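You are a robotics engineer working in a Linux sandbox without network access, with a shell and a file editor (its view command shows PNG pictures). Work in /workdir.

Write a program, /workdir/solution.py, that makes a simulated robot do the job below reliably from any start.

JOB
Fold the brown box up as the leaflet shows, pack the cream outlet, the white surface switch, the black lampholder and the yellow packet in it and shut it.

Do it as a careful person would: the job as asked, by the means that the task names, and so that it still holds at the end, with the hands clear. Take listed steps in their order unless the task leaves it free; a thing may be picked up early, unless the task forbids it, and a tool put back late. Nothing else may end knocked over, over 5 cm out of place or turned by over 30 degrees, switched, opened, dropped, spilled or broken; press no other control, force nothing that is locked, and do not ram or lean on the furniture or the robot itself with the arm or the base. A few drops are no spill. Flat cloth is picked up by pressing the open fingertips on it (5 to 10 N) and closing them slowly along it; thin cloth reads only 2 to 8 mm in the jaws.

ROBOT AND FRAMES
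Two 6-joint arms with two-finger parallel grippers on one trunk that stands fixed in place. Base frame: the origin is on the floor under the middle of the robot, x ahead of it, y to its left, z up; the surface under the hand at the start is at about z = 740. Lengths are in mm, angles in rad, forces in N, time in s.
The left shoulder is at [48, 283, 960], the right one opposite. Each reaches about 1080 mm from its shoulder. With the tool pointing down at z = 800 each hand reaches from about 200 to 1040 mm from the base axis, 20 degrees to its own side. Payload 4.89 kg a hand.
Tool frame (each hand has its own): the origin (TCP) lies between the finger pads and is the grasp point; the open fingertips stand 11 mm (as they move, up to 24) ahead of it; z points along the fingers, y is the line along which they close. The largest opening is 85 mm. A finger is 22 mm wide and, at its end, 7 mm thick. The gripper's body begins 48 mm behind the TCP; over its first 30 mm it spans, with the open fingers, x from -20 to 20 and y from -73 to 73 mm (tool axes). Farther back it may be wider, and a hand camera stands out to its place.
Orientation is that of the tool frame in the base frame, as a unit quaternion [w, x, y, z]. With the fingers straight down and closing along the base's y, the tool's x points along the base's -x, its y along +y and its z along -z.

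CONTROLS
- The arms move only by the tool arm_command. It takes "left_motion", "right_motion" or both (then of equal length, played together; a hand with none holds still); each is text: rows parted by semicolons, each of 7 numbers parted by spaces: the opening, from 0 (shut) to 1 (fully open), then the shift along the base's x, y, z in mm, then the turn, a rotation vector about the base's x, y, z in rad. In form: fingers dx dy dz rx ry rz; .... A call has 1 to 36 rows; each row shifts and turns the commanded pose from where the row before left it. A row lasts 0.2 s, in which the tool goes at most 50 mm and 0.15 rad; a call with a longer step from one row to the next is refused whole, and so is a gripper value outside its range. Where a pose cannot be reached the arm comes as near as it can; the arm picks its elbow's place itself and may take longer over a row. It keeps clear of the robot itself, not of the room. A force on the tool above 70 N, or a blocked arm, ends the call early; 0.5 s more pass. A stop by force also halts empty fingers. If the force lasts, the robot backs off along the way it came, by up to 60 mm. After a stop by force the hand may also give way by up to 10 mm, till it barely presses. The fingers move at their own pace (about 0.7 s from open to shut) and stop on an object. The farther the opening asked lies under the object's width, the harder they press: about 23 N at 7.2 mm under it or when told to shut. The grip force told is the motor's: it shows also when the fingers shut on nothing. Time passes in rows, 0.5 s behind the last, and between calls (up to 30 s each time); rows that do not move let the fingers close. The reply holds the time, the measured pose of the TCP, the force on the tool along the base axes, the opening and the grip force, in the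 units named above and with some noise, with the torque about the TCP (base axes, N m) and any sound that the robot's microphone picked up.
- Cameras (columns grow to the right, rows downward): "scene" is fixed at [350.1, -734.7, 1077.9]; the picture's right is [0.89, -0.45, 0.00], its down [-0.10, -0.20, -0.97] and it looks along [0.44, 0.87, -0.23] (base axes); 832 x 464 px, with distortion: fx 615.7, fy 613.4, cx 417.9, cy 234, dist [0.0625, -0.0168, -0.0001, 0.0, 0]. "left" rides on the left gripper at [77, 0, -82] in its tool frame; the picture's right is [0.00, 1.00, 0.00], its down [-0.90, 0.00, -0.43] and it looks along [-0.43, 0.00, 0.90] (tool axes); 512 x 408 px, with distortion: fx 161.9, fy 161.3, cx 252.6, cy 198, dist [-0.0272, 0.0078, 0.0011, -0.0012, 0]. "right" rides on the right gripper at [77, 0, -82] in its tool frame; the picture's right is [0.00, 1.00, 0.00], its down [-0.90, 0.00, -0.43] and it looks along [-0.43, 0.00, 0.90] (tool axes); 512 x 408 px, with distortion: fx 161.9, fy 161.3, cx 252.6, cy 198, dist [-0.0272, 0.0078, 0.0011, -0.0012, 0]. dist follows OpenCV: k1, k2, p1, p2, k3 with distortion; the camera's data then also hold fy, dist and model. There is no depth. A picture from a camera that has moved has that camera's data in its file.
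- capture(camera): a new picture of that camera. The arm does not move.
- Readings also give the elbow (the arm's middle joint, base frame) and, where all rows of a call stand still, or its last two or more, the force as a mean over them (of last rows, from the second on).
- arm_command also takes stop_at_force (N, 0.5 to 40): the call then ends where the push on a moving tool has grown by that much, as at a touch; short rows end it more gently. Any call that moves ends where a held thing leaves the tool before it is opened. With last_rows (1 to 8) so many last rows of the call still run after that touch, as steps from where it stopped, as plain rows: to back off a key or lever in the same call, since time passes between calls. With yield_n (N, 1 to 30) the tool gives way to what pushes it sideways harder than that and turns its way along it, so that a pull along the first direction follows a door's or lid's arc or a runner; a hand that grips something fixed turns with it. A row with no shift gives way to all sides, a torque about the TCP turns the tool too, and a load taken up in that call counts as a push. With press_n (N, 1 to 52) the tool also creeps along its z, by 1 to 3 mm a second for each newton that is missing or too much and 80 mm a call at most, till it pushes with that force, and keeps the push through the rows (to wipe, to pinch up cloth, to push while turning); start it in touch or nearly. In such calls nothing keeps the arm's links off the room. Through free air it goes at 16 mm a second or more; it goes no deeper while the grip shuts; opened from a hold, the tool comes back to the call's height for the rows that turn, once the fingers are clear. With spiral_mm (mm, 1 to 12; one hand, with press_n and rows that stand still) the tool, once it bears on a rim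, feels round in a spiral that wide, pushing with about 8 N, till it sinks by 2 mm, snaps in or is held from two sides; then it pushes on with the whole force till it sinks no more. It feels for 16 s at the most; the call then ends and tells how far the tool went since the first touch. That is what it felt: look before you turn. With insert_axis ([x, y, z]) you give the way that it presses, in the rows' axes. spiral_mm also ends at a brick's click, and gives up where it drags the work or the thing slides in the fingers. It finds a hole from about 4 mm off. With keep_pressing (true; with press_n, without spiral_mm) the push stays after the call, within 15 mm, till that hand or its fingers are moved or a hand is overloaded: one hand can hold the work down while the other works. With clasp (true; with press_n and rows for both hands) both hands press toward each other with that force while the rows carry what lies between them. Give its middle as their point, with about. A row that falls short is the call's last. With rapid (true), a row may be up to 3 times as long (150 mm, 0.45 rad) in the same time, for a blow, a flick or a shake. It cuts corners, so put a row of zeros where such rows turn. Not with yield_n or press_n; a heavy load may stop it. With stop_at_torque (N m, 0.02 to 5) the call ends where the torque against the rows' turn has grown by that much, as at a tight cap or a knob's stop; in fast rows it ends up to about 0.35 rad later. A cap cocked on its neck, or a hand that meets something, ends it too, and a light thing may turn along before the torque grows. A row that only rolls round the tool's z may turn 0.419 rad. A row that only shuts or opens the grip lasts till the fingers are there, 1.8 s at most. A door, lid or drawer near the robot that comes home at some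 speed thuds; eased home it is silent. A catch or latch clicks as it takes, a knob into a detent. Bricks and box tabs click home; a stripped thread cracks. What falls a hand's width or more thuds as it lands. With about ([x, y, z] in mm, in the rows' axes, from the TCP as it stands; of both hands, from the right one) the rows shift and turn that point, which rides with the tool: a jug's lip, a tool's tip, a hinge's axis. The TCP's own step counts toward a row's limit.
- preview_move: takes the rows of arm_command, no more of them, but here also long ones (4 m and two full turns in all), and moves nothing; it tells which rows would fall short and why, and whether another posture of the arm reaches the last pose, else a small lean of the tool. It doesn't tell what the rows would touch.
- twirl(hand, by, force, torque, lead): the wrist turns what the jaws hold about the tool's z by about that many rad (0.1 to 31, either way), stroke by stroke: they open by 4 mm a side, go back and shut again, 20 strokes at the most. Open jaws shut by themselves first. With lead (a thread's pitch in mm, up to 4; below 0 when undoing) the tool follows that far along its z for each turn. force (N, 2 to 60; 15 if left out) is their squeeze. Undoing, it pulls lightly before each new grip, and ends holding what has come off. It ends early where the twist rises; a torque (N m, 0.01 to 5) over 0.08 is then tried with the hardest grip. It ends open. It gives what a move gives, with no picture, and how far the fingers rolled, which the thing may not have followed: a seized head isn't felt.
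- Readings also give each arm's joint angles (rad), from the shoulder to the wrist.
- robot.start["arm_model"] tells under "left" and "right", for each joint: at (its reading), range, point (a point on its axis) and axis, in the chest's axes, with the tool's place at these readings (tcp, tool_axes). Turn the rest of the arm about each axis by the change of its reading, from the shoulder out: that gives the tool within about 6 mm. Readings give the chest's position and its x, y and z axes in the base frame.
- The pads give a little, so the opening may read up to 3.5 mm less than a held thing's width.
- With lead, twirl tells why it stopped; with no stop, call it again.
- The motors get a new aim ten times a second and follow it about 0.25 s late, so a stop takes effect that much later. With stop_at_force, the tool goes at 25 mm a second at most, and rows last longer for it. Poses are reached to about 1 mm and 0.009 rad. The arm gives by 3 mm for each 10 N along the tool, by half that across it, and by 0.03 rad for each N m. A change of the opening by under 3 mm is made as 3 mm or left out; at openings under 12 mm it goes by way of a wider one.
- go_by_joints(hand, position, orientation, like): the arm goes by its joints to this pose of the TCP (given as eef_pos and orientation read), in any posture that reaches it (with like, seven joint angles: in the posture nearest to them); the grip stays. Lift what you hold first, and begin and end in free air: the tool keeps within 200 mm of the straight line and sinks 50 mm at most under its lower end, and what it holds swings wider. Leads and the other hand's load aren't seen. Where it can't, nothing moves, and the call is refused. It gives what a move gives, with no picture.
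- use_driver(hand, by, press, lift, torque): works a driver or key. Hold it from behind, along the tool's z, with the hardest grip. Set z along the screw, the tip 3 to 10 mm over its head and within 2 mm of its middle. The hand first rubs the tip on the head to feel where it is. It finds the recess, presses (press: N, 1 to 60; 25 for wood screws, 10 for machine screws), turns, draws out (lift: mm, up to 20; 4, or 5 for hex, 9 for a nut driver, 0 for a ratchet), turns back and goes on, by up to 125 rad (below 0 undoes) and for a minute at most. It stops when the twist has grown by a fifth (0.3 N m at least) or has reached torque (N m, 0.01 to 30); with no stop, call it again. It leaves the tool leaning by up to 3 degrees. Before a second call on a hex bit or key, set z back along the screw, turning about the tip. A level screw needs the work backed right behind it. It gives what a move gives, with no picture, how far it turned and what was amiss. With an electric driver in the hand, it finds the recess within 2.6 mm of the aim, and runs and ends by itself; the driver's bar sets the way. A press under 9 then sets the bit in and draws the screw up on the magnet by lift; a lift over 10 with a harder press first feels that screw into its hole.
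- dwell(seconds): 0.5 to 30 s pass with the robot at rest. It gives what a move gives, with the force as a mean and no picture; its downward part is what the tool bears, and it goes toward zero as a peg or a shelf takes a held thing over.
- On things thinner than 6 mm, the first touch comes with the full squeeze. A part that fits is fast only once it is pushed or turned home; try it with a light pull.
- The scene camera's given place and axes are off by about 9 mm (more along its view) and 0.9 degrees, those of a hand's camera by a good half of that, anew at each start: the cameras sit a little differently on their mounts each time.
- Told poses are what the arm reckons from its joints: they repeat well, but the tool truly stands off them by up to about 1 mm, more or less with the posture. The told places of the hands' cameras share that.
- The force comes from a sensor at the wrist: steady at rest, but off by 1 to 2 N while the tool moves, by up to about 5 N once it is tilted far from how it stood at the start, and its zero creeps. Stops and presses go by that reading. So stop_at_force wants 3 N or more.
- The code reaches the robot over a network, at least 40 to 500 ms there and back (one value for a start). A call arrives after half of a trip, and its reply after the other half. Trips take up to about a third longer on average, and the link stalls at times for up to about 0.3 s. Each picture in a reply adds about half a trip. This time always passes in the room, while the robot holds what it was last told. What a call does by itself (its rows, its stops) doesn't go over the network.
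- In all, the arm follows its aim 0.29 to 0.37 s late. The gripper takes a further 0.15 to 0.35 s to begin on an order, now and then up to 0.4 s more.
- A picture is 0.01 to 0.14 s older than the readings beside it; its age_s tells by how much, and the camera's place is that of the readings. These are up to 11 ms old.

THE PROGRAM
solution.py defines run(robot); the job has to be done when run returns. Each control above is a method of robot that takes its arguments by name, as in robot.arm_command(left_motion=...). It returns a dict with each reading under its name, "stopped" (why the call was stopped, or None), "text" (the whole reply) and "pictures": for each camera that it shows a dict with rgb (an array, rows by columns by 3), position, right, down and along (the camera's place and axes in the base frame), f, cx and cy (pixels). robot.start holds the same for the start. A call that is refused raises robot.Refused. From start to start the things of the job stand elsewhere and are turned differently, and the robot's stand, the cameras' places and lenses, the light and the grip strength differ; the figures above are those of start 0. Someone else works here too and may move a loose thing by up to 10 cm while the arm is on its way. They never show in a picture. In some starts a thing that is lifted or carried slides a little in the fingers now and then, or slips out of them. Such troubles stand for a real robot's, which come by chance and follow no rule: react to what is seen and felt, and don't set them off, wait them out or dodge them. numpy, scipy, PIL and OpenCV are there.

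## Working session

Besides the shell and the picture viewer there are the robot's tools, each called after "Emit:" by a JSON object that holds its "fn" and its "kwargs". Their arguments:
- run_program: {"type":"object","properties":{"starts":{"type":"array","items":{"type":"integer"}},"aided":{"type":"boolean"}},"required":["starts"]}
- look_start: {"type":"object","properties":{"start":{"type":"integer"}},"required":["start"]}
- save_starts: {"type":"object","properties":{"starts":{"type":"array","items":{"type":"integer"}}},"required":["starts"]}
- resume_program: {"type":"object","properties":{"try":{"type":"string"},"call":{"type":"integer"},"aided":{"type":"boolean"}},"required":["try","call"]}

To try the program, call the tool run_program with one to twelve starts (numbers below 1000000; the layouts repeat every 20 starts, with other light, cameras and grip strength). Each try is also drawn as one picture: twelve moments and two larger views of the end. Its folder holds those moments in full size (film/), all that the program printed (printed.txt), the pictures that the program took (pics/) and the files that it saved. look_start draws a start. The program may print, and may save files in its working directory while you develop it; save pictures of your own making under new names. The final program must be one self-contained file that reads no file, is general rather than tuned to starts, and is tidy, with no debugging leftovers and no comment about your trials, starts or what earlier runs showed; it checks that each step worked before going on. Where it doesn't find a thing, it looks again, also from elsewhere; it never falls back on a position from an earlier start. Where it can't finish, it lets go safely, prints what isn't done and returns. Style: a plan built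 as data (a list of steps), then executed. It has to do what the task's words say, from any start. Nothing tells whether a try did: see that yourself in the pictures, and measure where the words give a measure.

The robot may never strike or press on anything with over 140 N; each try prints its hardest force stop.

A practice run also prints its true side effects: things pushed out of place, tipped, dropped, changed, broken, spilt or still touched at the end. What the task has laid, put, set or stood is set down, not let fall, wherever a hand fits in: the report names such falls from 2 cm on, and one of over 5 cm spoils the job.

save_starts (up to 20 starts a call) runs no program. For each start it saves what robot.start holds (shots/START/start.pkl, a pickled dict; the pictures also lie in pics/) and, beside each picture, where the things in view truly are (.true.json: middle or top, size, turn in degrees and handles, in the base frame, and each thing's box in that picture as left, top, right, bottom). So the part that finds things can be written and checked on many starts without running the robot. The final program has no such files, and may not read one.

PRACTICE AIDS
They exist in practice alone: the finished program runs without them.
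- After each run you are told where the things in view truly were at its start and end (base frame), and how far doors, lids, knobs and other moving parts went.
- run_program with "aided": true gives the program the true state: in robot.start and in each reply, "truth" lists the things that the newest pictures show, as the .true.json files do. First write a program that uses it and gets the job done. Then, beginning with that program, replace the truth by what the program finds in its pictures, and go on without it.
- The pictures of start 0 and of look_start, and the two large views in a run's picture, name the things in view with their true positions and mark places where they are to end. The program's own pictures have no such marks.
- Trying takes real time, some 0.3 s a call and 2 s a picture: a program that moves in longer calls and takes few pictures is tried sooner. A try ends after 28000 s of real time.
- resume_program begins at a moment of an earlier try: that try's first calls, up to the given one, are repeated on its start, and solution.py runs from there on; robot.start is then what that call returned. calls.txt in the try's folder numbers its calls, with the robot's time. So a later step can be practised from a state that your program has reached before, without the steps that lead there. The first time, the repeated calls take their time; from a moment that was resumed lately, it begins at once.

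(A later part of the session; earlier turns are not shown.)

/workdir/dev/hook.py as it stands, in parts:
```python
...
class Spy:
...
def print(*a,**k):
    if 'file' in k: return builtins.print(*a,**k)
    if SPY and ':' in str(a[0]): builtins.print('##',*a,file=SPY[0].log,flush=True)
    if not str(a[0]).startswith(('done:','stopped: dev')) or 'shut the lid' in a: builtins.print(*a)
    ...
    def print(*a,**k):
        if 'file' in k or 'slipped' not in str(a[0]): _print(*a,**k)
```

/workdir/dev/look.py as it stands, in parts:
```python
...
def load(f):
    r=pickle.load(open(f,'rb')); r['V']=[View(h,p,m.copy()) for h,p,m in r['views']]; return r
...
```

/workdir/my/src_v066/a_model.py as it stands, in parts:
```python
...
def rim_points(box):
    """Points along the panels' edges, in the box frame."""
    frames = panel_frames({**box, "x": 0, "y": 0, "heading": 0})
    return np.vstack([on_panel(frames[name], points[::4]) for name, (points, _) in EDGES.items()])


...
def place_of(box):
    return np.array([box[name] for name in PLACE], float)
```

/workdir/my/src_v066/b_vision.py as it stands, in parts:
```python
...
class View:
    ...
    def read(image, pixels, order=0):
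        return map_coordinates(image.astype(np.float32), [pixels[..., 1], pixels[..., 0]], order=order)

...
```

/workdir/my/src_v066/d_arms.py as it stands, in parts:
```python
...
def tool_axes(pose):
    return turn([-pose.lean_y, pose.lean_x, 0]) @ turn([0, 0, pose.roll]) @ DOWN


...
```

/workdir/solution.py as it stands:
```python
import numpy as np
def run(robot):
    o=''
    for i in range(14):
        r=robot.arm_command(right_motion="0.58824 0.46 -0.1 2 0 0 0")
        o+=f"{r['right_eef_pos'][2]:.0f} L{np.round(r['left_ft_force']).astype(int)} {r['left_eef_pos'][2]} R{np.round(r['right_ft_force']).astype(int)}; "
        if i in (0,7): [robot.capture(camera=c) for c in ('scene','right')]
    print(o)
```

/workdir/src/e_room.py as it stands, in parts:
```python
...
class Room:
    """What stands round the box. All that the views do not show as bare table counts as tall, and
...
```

Emit:
{"fn": "resume_program", "kwargs": {"try": "067_start314", "call": 157}}

```text
start 314: the program ran to its end; ended at 365 s after 18 calls; force stops 0; side effects: set box is still touched; set box right back ear is still touched; picture: runs/071_start314/film.png
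truly, at the start (base frame, mm): brown box middle [462.0, 131.0, 741.0], turned -102.0 degrees; cream outlet middle [492.0, -157.0, 765.0], turned -17.0 degrees; brown box inside top [464.0, 131.0, 743.0], turned -102.0 degrees; white surface switch middle [581.0, -183.0, 763.0], turned -17.0 degrees; black lampholder middle [463.0, -257.0, 766.0], turned -17.0 degrees; yellow packet middle [551.0, -284.0, 761.0], turned -17.0 degrees; small black board middle [521.0, -217.0, 745.0], turned -17.0 degrees; brown box left side middle [486.0, 245.0, 741.0], turned to 0.0 degrees (shut 90.0, open 0.0); brown box left back ear middle [590.0, 222.0, 741.0], turned to 0.0 degrees (shut 90.0, open 0.0); brown box back wall middle [566.0, 109.0, 741.0], turned to -0.0 degrees (shut 90.0, open 0.0); brown box left lid wing middle [690.0, 190.0, 741.0], turned to 0.0 degrees (shut 90.0, open 0.0); brown box left front ear middle [381.0, 267.0, 741.0], turned to -0.0 degrees (shut 90.0, open 0.0); brown box lid middle [665.0, 88.0, 741.0], turned to -0.0 degrees (shut 90.0, open 0.0); brown box front wall middle [358.0, 153.0, 741.0], turned to -0.0 degrees (shut 90.0, open 0.0); brown box right side middle [438.0, 17.0, 741.0], turned to 0.0 degrees (shut 90.0, open 0.0); brown box right back ear middle [541.0, -4.0, 741.0], turned to 0.0 degrees (shut 90.0, open 0.0)
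truly, at the end (base frame, mm): brown box middle [464.0, 134.0, 741.0], turned -102.0 degrees; cream outlet middle [492.0, -157.0, 765.0], turned -17.0 degrees; brown box inside top [466.0, 134.0, 743.0], turned -102.0 degrees; white surface switch middle [581.0, -183.0, 763.0], turned -17.0 degrees; black lampholder middle [463.0, -257.0, 766.0], turned -17.0 degrees; yellow packet middle [551.0, -284.0, 761.0], turned -17.0 degrees; brown box right back ear middle [509.0, 44.0, 772.0], turned to 124.6 degrees (shut 90.0, open 0.0); brown box left side middle [484.0, 228.0, 766.0], turned to 80.0 degrees (shut 90.0, open 0.0); brown box right side middle [444.0, 36.0, 765.0], turned to 69.7 degrees (shut 90.0, open 0.0); brown box left back ear middle [556.0, 185.0, 770.0], turned to 88.3 degrees (shut 90.0, open 0.0); brown box left front ear middle [401.0, 216.0, 771.0], turned to 88.1 degrees (shut 90.0, open 0.0); brown box back wall middle [568.0, 112.0, 742.0], turned to 0.0 degrees (shut 90.0, open 0.0); brown box front wall middle [360.0, 156.0, 742.0], turned to 0.1 degrees (shut 90.0, open 0.0); brown box right front ear middle [372.0, 80.0, 775.0], turned to 89.3 degrees (shut 90.0, open 0.0); brown box wall top middle [333.0, 162.0, 742.0], turned to -0.0 degrees (shut 90.0, open 0.0); brown box right lid wing middle [648.0, -13.0, 742.0], turned to 0.0 degrees (shut 90.0, open 0.0)
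truly, parts that move: brown box left side turns from 90 (shut) to 0 (open) degrees: 0 at the start, 0 to 80 on the way, 80 at the end; brown box left back ear turns from 90 (shut) to 0 (open) degrees: 0 at the start, 0 to 88.3 on the way, 88.3 at the end; brown box back wall turns from 90 (shut) to 0 (open) degrees: -0 at the start, -0 to -0 on the way, 0 at the end; brown box left lid wing turns from 90 (shut) to 0 (open) degrees: 0 at the start, 0 to 0 on the way, 0 at the end; brown box left front ear turns from 90 (shut) to 0 (open) degrees: -0 at the start, -0 to 88.1 on the way, 88.1 at the end; brown box lid turns from 90 (shut) to 0 (open) degrees: -0 at the start, -0 to -0 on the way, -0 at the end; brown box front wall turns from 90 (shut) to 0 (open) degrees: -0 at the start, -0 to 0.1 on the way, 0.1 at the end; brown box right side turns from 90 (shut) to 0 (open) degrees: 0 at the start, 0 to 78.9 on the way, 69.7 at the end
772 L[-3  0 34] 759.5 R[-1 -1 -1]; 774 L[-4  1 34] 759.5 R[-1 -1 -1]; 776 L[-4  0 33] 759.5 R[-1 -1  0]; 777 L[-4  0 34] 759.5 R[-1 -1  0]; 780 L[-3  0 34] 759.4 R[-1 -1 -1]; 782 L[-3  0 34] 759.5 R[-1 -1 -1]; 784 L[-3  0 34] 759.5 R[ 0 -1  1]; 786 L[-4  0 33] 759.5 R[0 0 0]; 788 L[-3  0 34] 759.5 R[-2  0  1]; 790 L[-4  0 34] 759.5 R[-1  0  0]; 792 L[-3  0 34] 759.5 R[-1  0  0]; 794 L[-3  0 34] 759.5 R[-1  0  0]; 796 L[-3  1 34] 759.5 R[-1 -1  0]; 798 L[-3  1 34] 759.5 R[-2  0  0];
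```

```bash
cd /workdir && python - <<'EOF'
import cv2,glob,numpy as np
d=sorted(glob.glob('runs/071*/pics/*.png')); print([x.split('/')[-1] for x in d])
s=[cv2.imread(x) for x in d if 'scene' in x][-1]; r=[cv2.imread(x) for x in d if 'right' in x][-1]
cv2.imwrite('my/s.png',np.hstack([cv2.resize(s[40:380,100:500],(720,612)),cv2.resize(r,(768,612))]))
EOF
```

```text
['195_scene.png', '196_right.png', '204_scene.png', '205_right.png']
```

```bash
cd /workdir && cat > dev/roomviz.py <<'EOF'
import sys,pickle,glob,json
exec(''.join(open(f).read() for f in sorted(glob.glob('/workdir/src/*.py'))))
d=pickle.load(open(sys.argv[1],'rb')); room=Room.__new__(Room); room.__dict__.update(d['room']); step=PLAN[int(sys.argv[2])]; place=place_of(d['box'])
im=np.full((*Room.SHAPE,3),255,np.uint8); im[room.gaps['any']<0]=(200,200,200); im[room.gaps['tall']<0]=(120,120,120)
im=cv2.resize(im,None,fx=3,fy=3,interpolation=cv2.INTER_NEAREST)
P=lambda p:tuple(np.int32(((np.array(p[:2])-Room.CORNER)/4+.5)*3)[::-1].tolist())
for p in lay(rim_points(d['box'])[:,:2],place): cv2.circle(im,P(p),1,(0,100,200),-1)
for pose in step.work:
    for s in (1,-1): cv2.circle(im,P(lay((pose[:3]+tool_axes(pose)@(0,s*30,-90))[:2],place)),int(42*.75),(0,0,255))
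cv2.imwrite('my/s.png',im[::-1,::-1][100:700,100:900])
EOF
python dev/roomviz.py runs/069_start328/state2.pkl 2; python - <<'EOF'
import json,glob,cv2,numpy as np
for f in sorted(glob.glob('shots/*/pics/*.true.json')):
    j=json.load(open(f)); T=j if isinstance(j,list) else j.get('things',j)
    c=[t for t in T if 'crate' in t['name']]
    if c: print(f,c[0]); break
a=cv2.imread('my/s.png'); fs=sorted(glob.glob('runs/069_start328/film/*')); print(fs[5:8])
b=cv2.imread(fs[6]); b=cv2.resize(b,(800,int(800*b.shape[0]/b.shape[1])))
cv2.imwrite('my/s.png',np.vstack([a,b]))
EOF
```

```text
['runs/069_start328/film/05_151s.png', 'runs/069_start328/film/06_179s.png', 'runs/069_start328/film/07_228s.png']
```

```bash
cd /workdir && wc -l src/*.py && cat dev/build.sh
```

```text
  148 src/a_model.py
  191 src/b_vision.py
   73 src/c_items.py
  163 src/d_arms.py
  105 src/e_room.py
  411 src/f_steps.py
  211 src/g_job.py
 1302 total
#!/bin/bash
# build.sh            -> final program
# build.sh dev [until] -> with hooks;  build.sh res TRY STEP [until] -> resume (prints the call number)
cd /workdir
cat src/*.py > solution.py
if [ "$1" = dev ]; then echo "DEV=dict(drop=${DROP:-0},until=${2:-99},first=${3:-0})" >> solution.py; cat dev/hook.py >> solution.py; fi
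if [ "$1" = res ]; then d=$(ls -d runs/$2*); c=$(grep "^\[$3\] call" $d/trace.txt | awk '{print $3}'); echo "resume $d call $c"
  echo "DEV=dict(drop=${DROP:-0},first=$3,until=${4:-99},call=$c,state='/workdir/$d/state$3.pkl')" >> solution.py; cat dev/hook.py >> solution.py; fi
python -c "exec(open('solution.py').read())"
```

```bash
cd /workdir && cat src/a_model.py src/c_items.py
```

```text
"""Fold the brown mailer box, pack four things in it and shut it.

One hand pins the card to the table while the other folds. The card springs back, so each crease
is bent past its mark and held. The hand cameras measure the box before and after every step.

Lengths are in mm, angles in degrees. The box frame lies on the table under the middle of the
box's bottom, with x toward the lid and y to the left.
"""
import re
from collections import namedtuple

import cv2
import numpy as np
from scipy.ndimage import distance_transform_edt, label, map_coordinates
from scipy.optimize import least_squares
from scipy.spatial.transform import Rotation

TABLE = 740.0
CARD = 2.7
BOARD, BOARD_TOP = np.array([95.0, 110.0]), 10.0
HANDS = ("left", "right")
SIDE = {"left": 1, "right": -1}
OTHER = {"left": "right", "right": "left"}


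class Failed(Exception):
    """A step did not have its effect."""


def sin(angle):
    return np.sin(np.radians(angle))


def cos(angle):
    return np.cos(np.radians(angle))


def wrap(angle, period=360):
    return (angle + period / 2) % period - period / 2


def turn(vector):
    return Rotation.from_rotvec(np.radians(vector)).as_matrix()


def lay(points, place):
    """Takes xy points from a frame at place = (x, y, heading) to the base frame; both broadcast."""
    points, place = np.asarray(points, float), np.asarray(place, float)
    c, s = cos(place[..., 2]), sin(place[..., 2])
    return np.stack([place[..., 0] + c * points[..., 0] - s * points[..., 1],
                     place[..., 1] + s * points[..., 0] + c * points[..., 1]], -1)


def grid(*axes):
    return np.stack(np.meshgrid(*axes, indexing="ij"), -1).reshape(-1, len(axes)).astype(float)


def at_height(xy, z):
    return np.concatenate([xy, np.broadcast_to(np.asarray(z, float), xy.shape[:-1])[..., None]], -1)


# ---------------------------------------------------------------------------------------- the box

Panel = namedtuple("Panel", "parent hinge out outline")


def both_halves(half):
    return half + [(x, -y) for x, y in reversed(half)]


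def make_panels():
    """The flat blank: each panel's parent, the middle of its hinge, the way it extends, its outline."""
    panels = {
        "bottom": (None, (81.5, 0), (-1, 0), both_halves([(-81.7, 91.4), (81.5, 91.4)])),
        "front wall": ("bottom", (-81.7, 0), (-1, 0), both_halves([(-131, 92), (-81.7, 92)])),
        "wall top": ("front wall", (-131, 0), (-1, 0), both_halves([(-137.5, 88.6), (-131, 89.5)])),
        "inner wall": ("wall top", (-137.5, 0), (-1, 0), both_halves(
            [(-184.2, 33), (-187.1, 35), (-187.1, 66), (-184.2, 68), (-184.3, 85.8), (-137.5, 88.6)])),
        "back wall": (None, (81.5, 0), (1, 0), both_halves([(81.5, 92), (130.7, 92)])),
        "lid": ("back wall", (130.7, 0), (1, 0), both_halves([(130.7, 87.5), (283.6, 87.5)])),
        "flap": ("lid", (283.6, 0), (1, 0), both_halves([(283.6, 82.4), (324.8, 70.6)])),
    }
    for hand, s in SIDE.items():
        for name, parent, hinge, out, outline in [
            ("side", "bottom", (0, 91.4), (0, 1), [(-79, 91.4), (-79, 140.2), (79, 140.2), (79, 91.4)]),
            ("front ear", hand + " side", (-78.3, 116), (-1, 0),
             [(-78.3, 94), (-137.8, 94), (-138.1, 128.5), (-117.6, 138.7), (-78.3, 138.3)]),
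            ("back ear", hand + " side", (78.3, 116), (1, 0),
             [(78.3, 94), (78.3, 138.2), (114.8, 138.7), (134.9, 128.6), (135, 94)]),
            ("wing", "lid", (210, 87.5), (0, 1), [(137, 87.5), (140.7, 98.4), (151, 109.9), (168.5, 120.9),
                                                 (182.8, 128), (261.7, 128), (277.6, 87.5)]),
        ]:
            panels[f"{hand} {name}"] = (parent, (hinge[0], s * hinge[1]), (out[0], s * out[1]),
                                        [(x, s * y) for x, y in outline][::s])
    return {name: Panel(p[0], *(np.array(v, float) for v in p[1:])) for name, p in panels.items()}


def edge_samples(outline):
    """Points along a clockwise outline, with their outward normals."""
    points, normals = [], []
    for a, b in zip(outline, np.roll(outline, -1, 0)):
        length = np.linalg.norm(b - a)
        for d in np.arange(4, length - 3.9, 4):
            points.append(a + (b - a) * d / length)
            normals.append(np.array([a[1] - b[1], b[0] - a[0]]) / length)
    return np.array(points), np.array(normals)


PANELS = make_panels()
EDGES = {name: edge_samples(panel.outline) for name, panel in PANELS.items()}
PLACE = ("x", "y", "heading")


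def panel_frames(box):
    """For a box (a dict of its place and its hinge angles): each panel's rotation and shift."""
    frames = {None: (turn([0, 0, box["heading"]]), np.array([box["x"], box["y"], TABLE]))}
    for name, panel in PANELS.items():
        rotation, shift = frames[panel.parent]
        fold = turn(np.array([panel.out[1], -panel.out[0], 0]) * box.get(name, 0))
        pivot = np.array([*panel.hinge, CARD / 2])
        frames[name] = (rotation @ fold, shift + rotation @ (pivot - fold @ pivot))
    return frames


def on_panel(frame, xy, z=CARD / 2):
    return at_height(xy, z) @ frame[0].T + frame[1]


def rim_points(box):
    """Points along the panels' edges, in the box frame."""
    frames = panel_frames({**box, "x": 0, "y": 0, "heading": 0})
    return np.vstack([on_panel(frames[name], points[::4]) for name, (points, _) in EDGES.items()])


def box_points(box):
    """Points on the card and points on the table round it, in the box frame."""
    frames = panel_frames({**box, "x": 0, "y": 0, "heading": 0})
    card = np.vstack([on_panel(frames[name], (points - 3 * normals)[::4])
                      for name, (points, normals) in EDGES.items()])
    ring = grid(np.arange(-220, 360, 16), np.arange(-176, 177, 16))
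    hulls = [cv2.convexHull(on_panel(frames[name], panel.outline)[:, :2].astype(np.float32))
             for name, panel in PANELS.items()]
    gap = np.array([-max(cv2.pointPolygonTest(hull, tuple(p), True) for hull in hulls) for p in ring])
    return card, at_height(ring[(gap > 8) & (gap < 28)], TABLE)


def place_of(box):
    return np.array([box[name] for name in PLACE], float)


# ------------------------------------------------------------------------------ the things to pack

# rings: half length, half width, height and roundness of the foot and the top of what the masks show.
# width: what the jaws read on it. squeeze: what they are told. grasp: the fingertips' height above
# its foot. slot: its place in the box. period: the turn after which it looks the same.
Item = namedtuple("Item", "name masks rings width squeeze grasp slot period", defaults=(180,))


def pale(view):
    tint = (view.red > 0.06) & (view.blue > -0.25)
    return [tint & (view.light - 4 * np.maximum(view.red - 0.19, 0) > level) for level in (-0.15, 0.05, 0.2)]


def yellow(view):
    hue = (view.blue + view.red < -0.1) & (view.light > -0.7)
    glare = (cv2.dilate(np.uint8(hue), np.ones((15, 15))) > 0) & (view.light > 0.3) & ~view.card
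    return [hue, hue | glare]


def brass(view):
    """The black lampholder hardly shows on the dark board, but the contact in its middle does."""
    warm = (view.red - view.blue > 0.45) & (view.light > -0.9)
    patches = label(warm | ~view.dark)[0]
    return [warm & (np.bincount(patches.ravel())[patches] < 250)]


ITEMS = [
    Item("cream outlet", pale, [(38, 28, 0, 0.4), (37, 27, 30, 0.4)], 56, 48, 14, (-24, 32)),
    Item("white surface switch", pale, [(31, 21, 0, 0.4), (30, 20, 25, 0.4)], 42, 34, 12, (-28, -40)),
    Item("black lampholder", brass, [(4, 4, 14, 1), (4, 4, 15, 1)], 35, 27, 14, (46, 30), 1),
    Item("yellow packet", yellow, [(28, 20, 0, 0.05), (28, 20, 22, 0.05)], 40, 37, 9, (40, -38)),
]
ROUND = np.column_stack([cos(np.arange(7.5, 360, 15)), sin(np.arange(7.5, 360, 15))])


def fit_item(view, item, outline, floor):
    """Lays the thing's shape into an outline in the picture, from which its shaded sides may be
    missing. Returns the misfit in mm and the place."""
    shape = np.array([at_height(np.sign(ROUND) * abs(ROUND) ** roundness * (a, b), TABLE + floor + z)
                      for a, b, z, roundness in item.rings])
    extent = (outline @ ROUND.T).max(0) + 0.3
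    middle = view.back_project(outline.mean(0), shape[-1, 0, 2])[0]
    scale = np.linalg.norm(view.eye - (*middle, shape[-1, 0, 2])) / view.picture["f"]

    def misfit(x):
        foot, top = (view.project(at_height(lay(shape[..., :2], x), shape[..., 2])) @ ROUND.T).max(1)
        return (np.clip(extent, top, np.maximum(foot, top)) - extent) * scale

    best = min((least_squares(misfit, [*middle, heading], max_nfev=12) for heading in range(5, item.period + 5, 60)),
               key=lambda result: result.cost)
    return np.sqrt(np.mean(best.fun ** 2)), best.x


def spot_item(view, item, near, within):
    """The pose, in the base frame, to grasp the thing in, or None if the view does not show it."""
    best, grasp = 2.2, None
    for mask in item.masks(view):
        mask = cv2.morphologyEx(np.uint8(mask), cv2.MORPH_OPEN, np.ones((3, 3)))
        for contour in cv2.findContours(mask, cv2.RETR_EXTERNAL, cv2.CHAIN_APPROX_NONE)[0]:
            outline = cv2.convexHull(contour)
            flat = view.back_project(outline, TABLE + 30)
            size = cv2.contourArea(np.float32(flat)) / (4 * np.prod(item.rings[1][:2]))
            if not 0.2 < size < 2.2 or np.linalg.norm(flat.mean(0) - near) > within + 30:
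                continue
            around = view.project(at_height(flat.mean(0) + ROUND * (item.width / 2 + 24), TABLE + BOARD_TOP))
            floor = (BOARD_TOP if view.read(view.dark, around).mean() > 0.35
                     else CARD * view.read(view.card, around).mean())
            misfit, (x, y, heading) = fit_item(view, item, outline[:, 0].astype(float), floor)
            if misfit < best and np.hypot(x - near[0], y - near[1]) < within:
                best, grasp = misfit, Pose(x, y, floor + item.grasp, wrap(heading, item.period), width=item.width + 16)
    return grasp
```

```bash
cd /workdir && cat src/d_arms.py src/e_room.py
```

```text
# ----------------------------------------------------------------------------------------- moving

# The point between the fingertips, z above the table. With roll 0 the jaws close along y and the
# camera is on the -x side; lean is the angle by which the wrist stands off toward x and y.
Pose = namedtuple("Pose", "x y z roll lean_x lean_y width", defaults=(0, 0, 0, 0))

DOWN = np.diag([-1.0, 1.0, -1.0])
ARM_BASE = {hand: np.array([60.0, 420.0 * s]) for hand, s in SIDE.items()}
WRIST = 266.0
OPEN = 85.0
HOVER, TRAVEL, HIGH = 80.0, 130.0, 334.0


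def tool_axes(pose):
    return turn([-pose.lean_y, pose.lean_x, 0]) @ turn([0, 0, pose.roll]) @ DOWN


def tip_ahead(width):
    return np.interp(width, [0, 13, 26, 42, 51, 68, 85], [24, 24.3, 23.8, 22.2, 20.7, 16.8, 10.9])


def tcp(pose):
    return np.array([pose.x, pose.y, TABLE + pose.z]) - tool_axes(pose)[:, 2] * tip_ahead(pose.width)


def wrist_reach(z):
    """How far from its arm's base a wrist can be at this height above the table."""
    return np.hypot(np.sqrt(780 ** 2 - (TABLE + z - 960) ** 2) + 100, 127) - 8


def shifted(pose, place):
    x, y = lay(pose[:2], place)
    lean_x, lean_y = lay(pose[4:6], (0, 0, place[2]))
    return Pose(x, y, pose.z, pose.roll + place[2], lean_x, lean_y, pose.width)


class Arms:
    """Moves the hands through poses that are given in the frame at self.place."""

    def __init__(self, robot):
        self.robot, self.reading, self.place = robot, robot.start, np.zeros(3)
        self.aim = {hand: Pose(0, 0, 0, width=OPEN) for hand in HANDS}
        self.sync(*HANDS)

    def measured(self, hand):
        aim = self.aim[hand]
        axes = Rotation.from_quat(np.roll(self.reading[hand + "_orientation"], -1)).as_matrix()
        slant = np.linalg.norm(axes[:2, 2]) + 1e-9
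        lean = -axes[:2, 2] / slant * np.degrees(np.arctan2(slant, -axes[2, 2]))
        upright = turn([lean[1], -lean[0], 0]) @ axes @ DOWN
        roll = aim.roll + wrap(np.degrees(np.arctan2(upright[1, 0], upright[0, 0])) - aim.roll)
        tip = self.reading[hand + "_eef_pos"] + axes[:, 2] * tip_ahead(aim.width) - (0, 0, TABLE)
        return Pose(*tip, roll, *lean, aim.width)

    def sync(self, *hands):
        self.aim.update({hand: self.measured(hand) for hand in hands})

    def from_base(self, pose):
        return shifted(pose, (*lay(-self.place[:2], (0, 0, -self.place[2])), -self.place[2]))

    def at(self, hand, **changes):
        return self.from_base(self.measured(hand))._replace(**changes)

    def force(self, hand):
        return turn([0, 0, -self.place[2]]) @ self.reading[hand + "_ft_force"]

    def in_base(self, hand, pose):
        """The pose in the base frame, leaning toward the arm's base if it is out of reach upright."""
        pose = shifted(pose, self.place)
        wrist = pose[:3] - tool_axes(pose)[:, 2] * WRIST
        back = ARM_BASE[hand] - wrist[:2]
        excess = np.clip(np.linalg.norm(back) - wrist_reach(wrist[2]), 0, 150)
        lean = pose[4:6] + back / np.linalg.norm(back) * np.degrees(np.arcsin(excess / WRIST))
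        return pose._replace(lean_x=lean[0], lean_y=lean[1])

    def fill_in(self, hands, goals, step, swing):
        """The poses, one for each hand and row, on straight lines from the present aims through the goals."""
        way = [[self.aim[hand] for hand in hands]]
        for goal in goals:
            start = [a._replace(width=b.width) for a, b in zip(way[-1], goal)]
            count = max(max(np.linalg.norm(tcp(b) - tcp(a)) / step, np.linalg.norm(np.subtract(b, a)[3:6]) / swing)
                        for a, b in zip(start, goal))
            line = np.linspace(start, goal, int(count) + 2)[int(start == way[-1]):]
            way += [[Pose(*pose) for pose in poses] for poses in line]
        return way[1:]

    def row(self, hand, pose):
        before, self.aim[hand] = self.aim[hand], pose
        twist = Rotation.from_matrix(tool_axes(pose) @ tool_axes(before).T).as_rotvec()
        return " ".join(f"{v:.5f}" for v in [pose.width / OPEN, *(tcp(pose) - tcp(before)), *twist])

    def move(self, paths, step, swing=7.5, still=0, carrying=False, **options):
        """Runs each hand's list of poses, step mm and swing degrees a row, and then still rows of rest.
        Returns whether it was ended by a touch that was asked for, or by the loss of what is carried."""
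        goals = [[self.in_base(hand, pose) for hand, pose in zip(paths, poses)] for poses in zip(*paths.values())]
        way = self.fill_in(paths, goals + goals[-1:] * still, step, swing)
        while way:
            part, way = way[:36], way[36:]
            motion = {hand + "_motion": ";".join(self.row(hand, poses[i]) for poses in part)
                      for i, hand in enumerate(paths)}
            self.reading = self.robot.arm_command(**motion, **options)
            stop = self.reading["stopped"]
            if stop or "press_n" in options:
                self.sync(*paths)
            if stop and ("as was asked" in stop or carrying and "left the tool" in stop):
                return True
            if stop and "left the tool" not in stop:
                raise Failed(stop)
            if stop:
                row = int(re.search(r"row (\d+)", stop)[1])
                way = self.fill_in(paths, part[min(row, len(part) - 1):] + way, step, swing)
        return False

    def is_at(self, hand, goal, tolerance):
        now, goal = self.measured(hand), self.in_base(hand, goal)
        return np.max(np.abs(np.subtract(now, goal))) < tolerance

    def travel(self, step=44, **goals):
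        """Takes one hand or both through free air, each to one pose."""
        for tolerance in (1.5, 3, 3):
            if all(self.is_at(hand, goal, tolerance) for hand, goal in goals.items()):
                return
            self.sync(*goals)
            self.move({hand: [goal] for hand, goal in goals.items()}, step, still=1)
        if not all(self.is_at(hand, goal, 6) for hand, goal in goals.items()):
            raise Failed("a hand does not get to its place")

    def go(self, hand, *poses, step=44):
        for pose in poses:
            self.travel(step, **{hand: pose})

    def push(self, hand, *poses, step=8, **options):
        """Follows the poses whatever the card does."""
        return self.move({hand: poses}, step, **options)

    def touch(self, hand, pose, force=4, step=2):
        """Goes toward the pose until the hand meets something. Returns whether it did."""
        return self.push(hand, pose, step=step, stop_at_force=force)

    def grip(self, hand, width):
        self.sync(hand)
        self.push(hand, self.at(hand, width=width), step=20, still=5)
        return self.reading[hand + "_grip_width"]

    def let_go(self, hand):
        """Opens the jaws if they are shut on something."""
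        width = self.reading[hand + "_grip_width"]
        if self.aim[hand].width < min(width - 1.2, 25):
            self.grip(hand, min(width + 14, OPEN))

    def press(self, hand, pose, force, **options):
        """Comes down on a surface at the pose and bears on it."""
        self.sync(hand)
        if self.touch(hand, pose._replace(z=pose.z + 10), 8, 5):
            raise Failed("the hand meets something above its place")
        if not self.touch(hand, pose._replace(z=pose.z - 7), 5):
            raise Failed("the hand finds nothing to press on")
        self.push(hand, self.at(hand), still=5, press_n=force, insert_axis=[0, 0, -1], **options)

    def wait(self, seconds):
        self.reading = self.robot.dwell(seconds=seconds)


# ------------------------------------------------------------------------------------ making room

class Room:
    """What stands round the box. All that the views do not show as bare table counts as tall, and
    so does all behind it; only the board with its things is low."""

    CELL, CORNER, SHAPE = 4, np.array([100, -500]), (280, 350)

    def __init__(self, views, box, board):
        cells = grid(*map(np.arange, self.SHAPE)) * self.CELL + self.CORNER
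        free = np.zeros(len(cells), bool)
        for view in views:
            blank = cv2.dilate(view.silhouette(box), np.ones((5, 5), np.uint8))
            bare = cv2.blur(np.float32(view.table | (blank > 0)), (3, 3))
            free |= view.read(bare, view.project(at_height(cells, TABLE))) > 0.6
        free = cv2.morphologyEx(np.uint8(free).reshape(self.SHAPE), cv2.MORPH_CLOSE, np.ones((3, 3))) > 0
        middle = int((box["y"] - self.CORNER[1]) / self.CELL)
        first = np.argmax(free[:, middle - 50:middle + 50].mean(1) > 0.7)
        self.edge = self.CORNER[0] + first * self.CELL - 25
        free[:first + 3] = True
        beyond = np.max(abs(lay(cells - board[:2], (0, 0, -board[2]))) - BOARD, 1).reshape(self.SHAPE)
        tall = np.maximum.accumulate(~free & (beyond > 14), 0)
        self.gaps = {name: (distance_transform_edt(~taken) - distance_transform_edt(taken)) * self.CELL
                     for name, taken in (("tall", tall), ("any", tall | (beyond < 0)))}

    def gap(self, kind, points, places):
        cells = (lay(points, places) - self.CORNER) / self.CELL
        gaps = map_coordinates(self.gaps[kind], cells.reshape(-1, 2).T, order=1, mode="nearest")
        return gaps.reshape(cells.shape[:-1])

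    def card_margin(self, box, places):
        """By how much the box, at each of the places, is clear of things and of the table's edge."""
        rim, places = rim_points(box), places[..., None, :]
        clear = self.gap("any", rim[:, :2], places) - np.where(rim[:, 2] > TABLE + 65, 45, 6)
        corners = lay(PANELS["bottom"].outline, places)[..., 0]
        return np.minimum(clear.min(-1), corners.min(-1) - self.edge - 6)

    def hand_margin(self, hand, pose, places):
        """By how much the hand, at a pose in the box frame, is clear of things and within its reach."""
        def point(*offset):
            return pose[:3] + tool_axes(pose) @ offset

        margins = [self.gap("tall", point(77, 0, -106)[:2], places) - 35]
        for s in (1, -1):
            finger = point(0, s * (pose.width / 2 + 3), 0)
            margins.append(self.gap("tall", point(0, s * 30, -90)[:2], places) - 42)
            margins.append(self.gap("any" if finger[2] < 50 else "tall", finger[:2], places) - 17)
        if pose.z <= 0:
            margins.append(abs(lay(pose[:2], places)[..., 0] - self.edge) - 22)
        wrist = point(0, 0, -WRIST)
        xy = lay(wrist[:2], places)
        away = {name: np.linalg.norm(xy - base, axis=-1) for name, base in ARM_BASE.items()}
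        spare = wrist_reach(wrist[2]) + (35 if pose.z < TRAVEL else 90) - away[hand]
        return np.min([*margins, away["left"] - 290, away["right"] - 290, xy[..., 0] - 210, spare], 0)

    def step_margin(self, step, box, places):
        hands = [self.hand_margin(hand, pose, places)
                 for hand, poses in ((step.hand, step.work), (OTHER[step.hand], step.hold))
                 for pose in [*poses, *lookouts(hand, *step.look)]]
        return np.min([*hands, self.card_margin(box, places), 3 * (32 - abs(places[..., 2]))], 0)

    def station(self, steps, box):
        """Where to lay the box so that as many of the next steps as can be have room.
        Returns that place and the steps that it serves."""
        places = grid(self.edge + np.arange(90, 340, 8), box["y"] + np.arange(-160, 161, 8),
                      np.arange(-25, 26, 5))
        margins = np.minimum.accumulate([self.step_margin(step, shape, places)
                                         for step, shape in zip(steps, shapes_before(steps, box))], 0)
        served = np.maximum(np.sum(margins > 8, 0), 1)
        spare = np.minimum(margins[served - 1, np.arange(len(places))], 25)
        best = np.argmax(15 * served + np.where(spare > 8, 2, 20) * (spare - 8) - effort(place_of(box), places) / 12)
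        return places[best], steps[:served[best]]

    def next_place(self, box, goal):
        """Where to slide the box next, on a short way to the goal along which it meets nothing."""
        start = place_of(box)
        vias = start + grid(np.arange(-120, 121, 30), np.arange(-180, 181, 30),
                            np.linspace(0, goal[2] - start[2], 5))
        vias = np.vstack([goal, vias[effort(start, vias) > 25]])
        share = np.linspace(0, 1, 9)[:, None, None]
        margins = self.card_margin(box, np.vstack([start + share * (vias - start), vias + share * (goal - vias)]))
        clear = np.minimum(margins.min(0), min(margins[0, 0] - 2, margins[-1, 0] - 2, 15))
        via = vias[np.argmax(20 * clear - effort(start, vias) - effort(vias, goal))]
        return start + (via - start) * min(1, 170 / max(effort(start, via), 1))


def effort(start, goal):
    return np.linalg.norm((goal - start)[..., :2], axis=-1) + 3 * abs(goal - start)[..., 2]


def lookouts(hand, x, y):
    """Where a hand waits and looks from, above its own side of the box, and where it takes a second look."""
    return Pose(x, y * SIDE[hand], TRAVEL), Pose(x - 65, (y - 40) * SIDE[hand], TRAVEL)


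def folded(box, step):
    return box | {name: fold.angle for name, fold in step.folds.items()} | step.sets


def shapes_before(steps, box):
    for step in steps:
        yield box
        box = folded(box, step)
```

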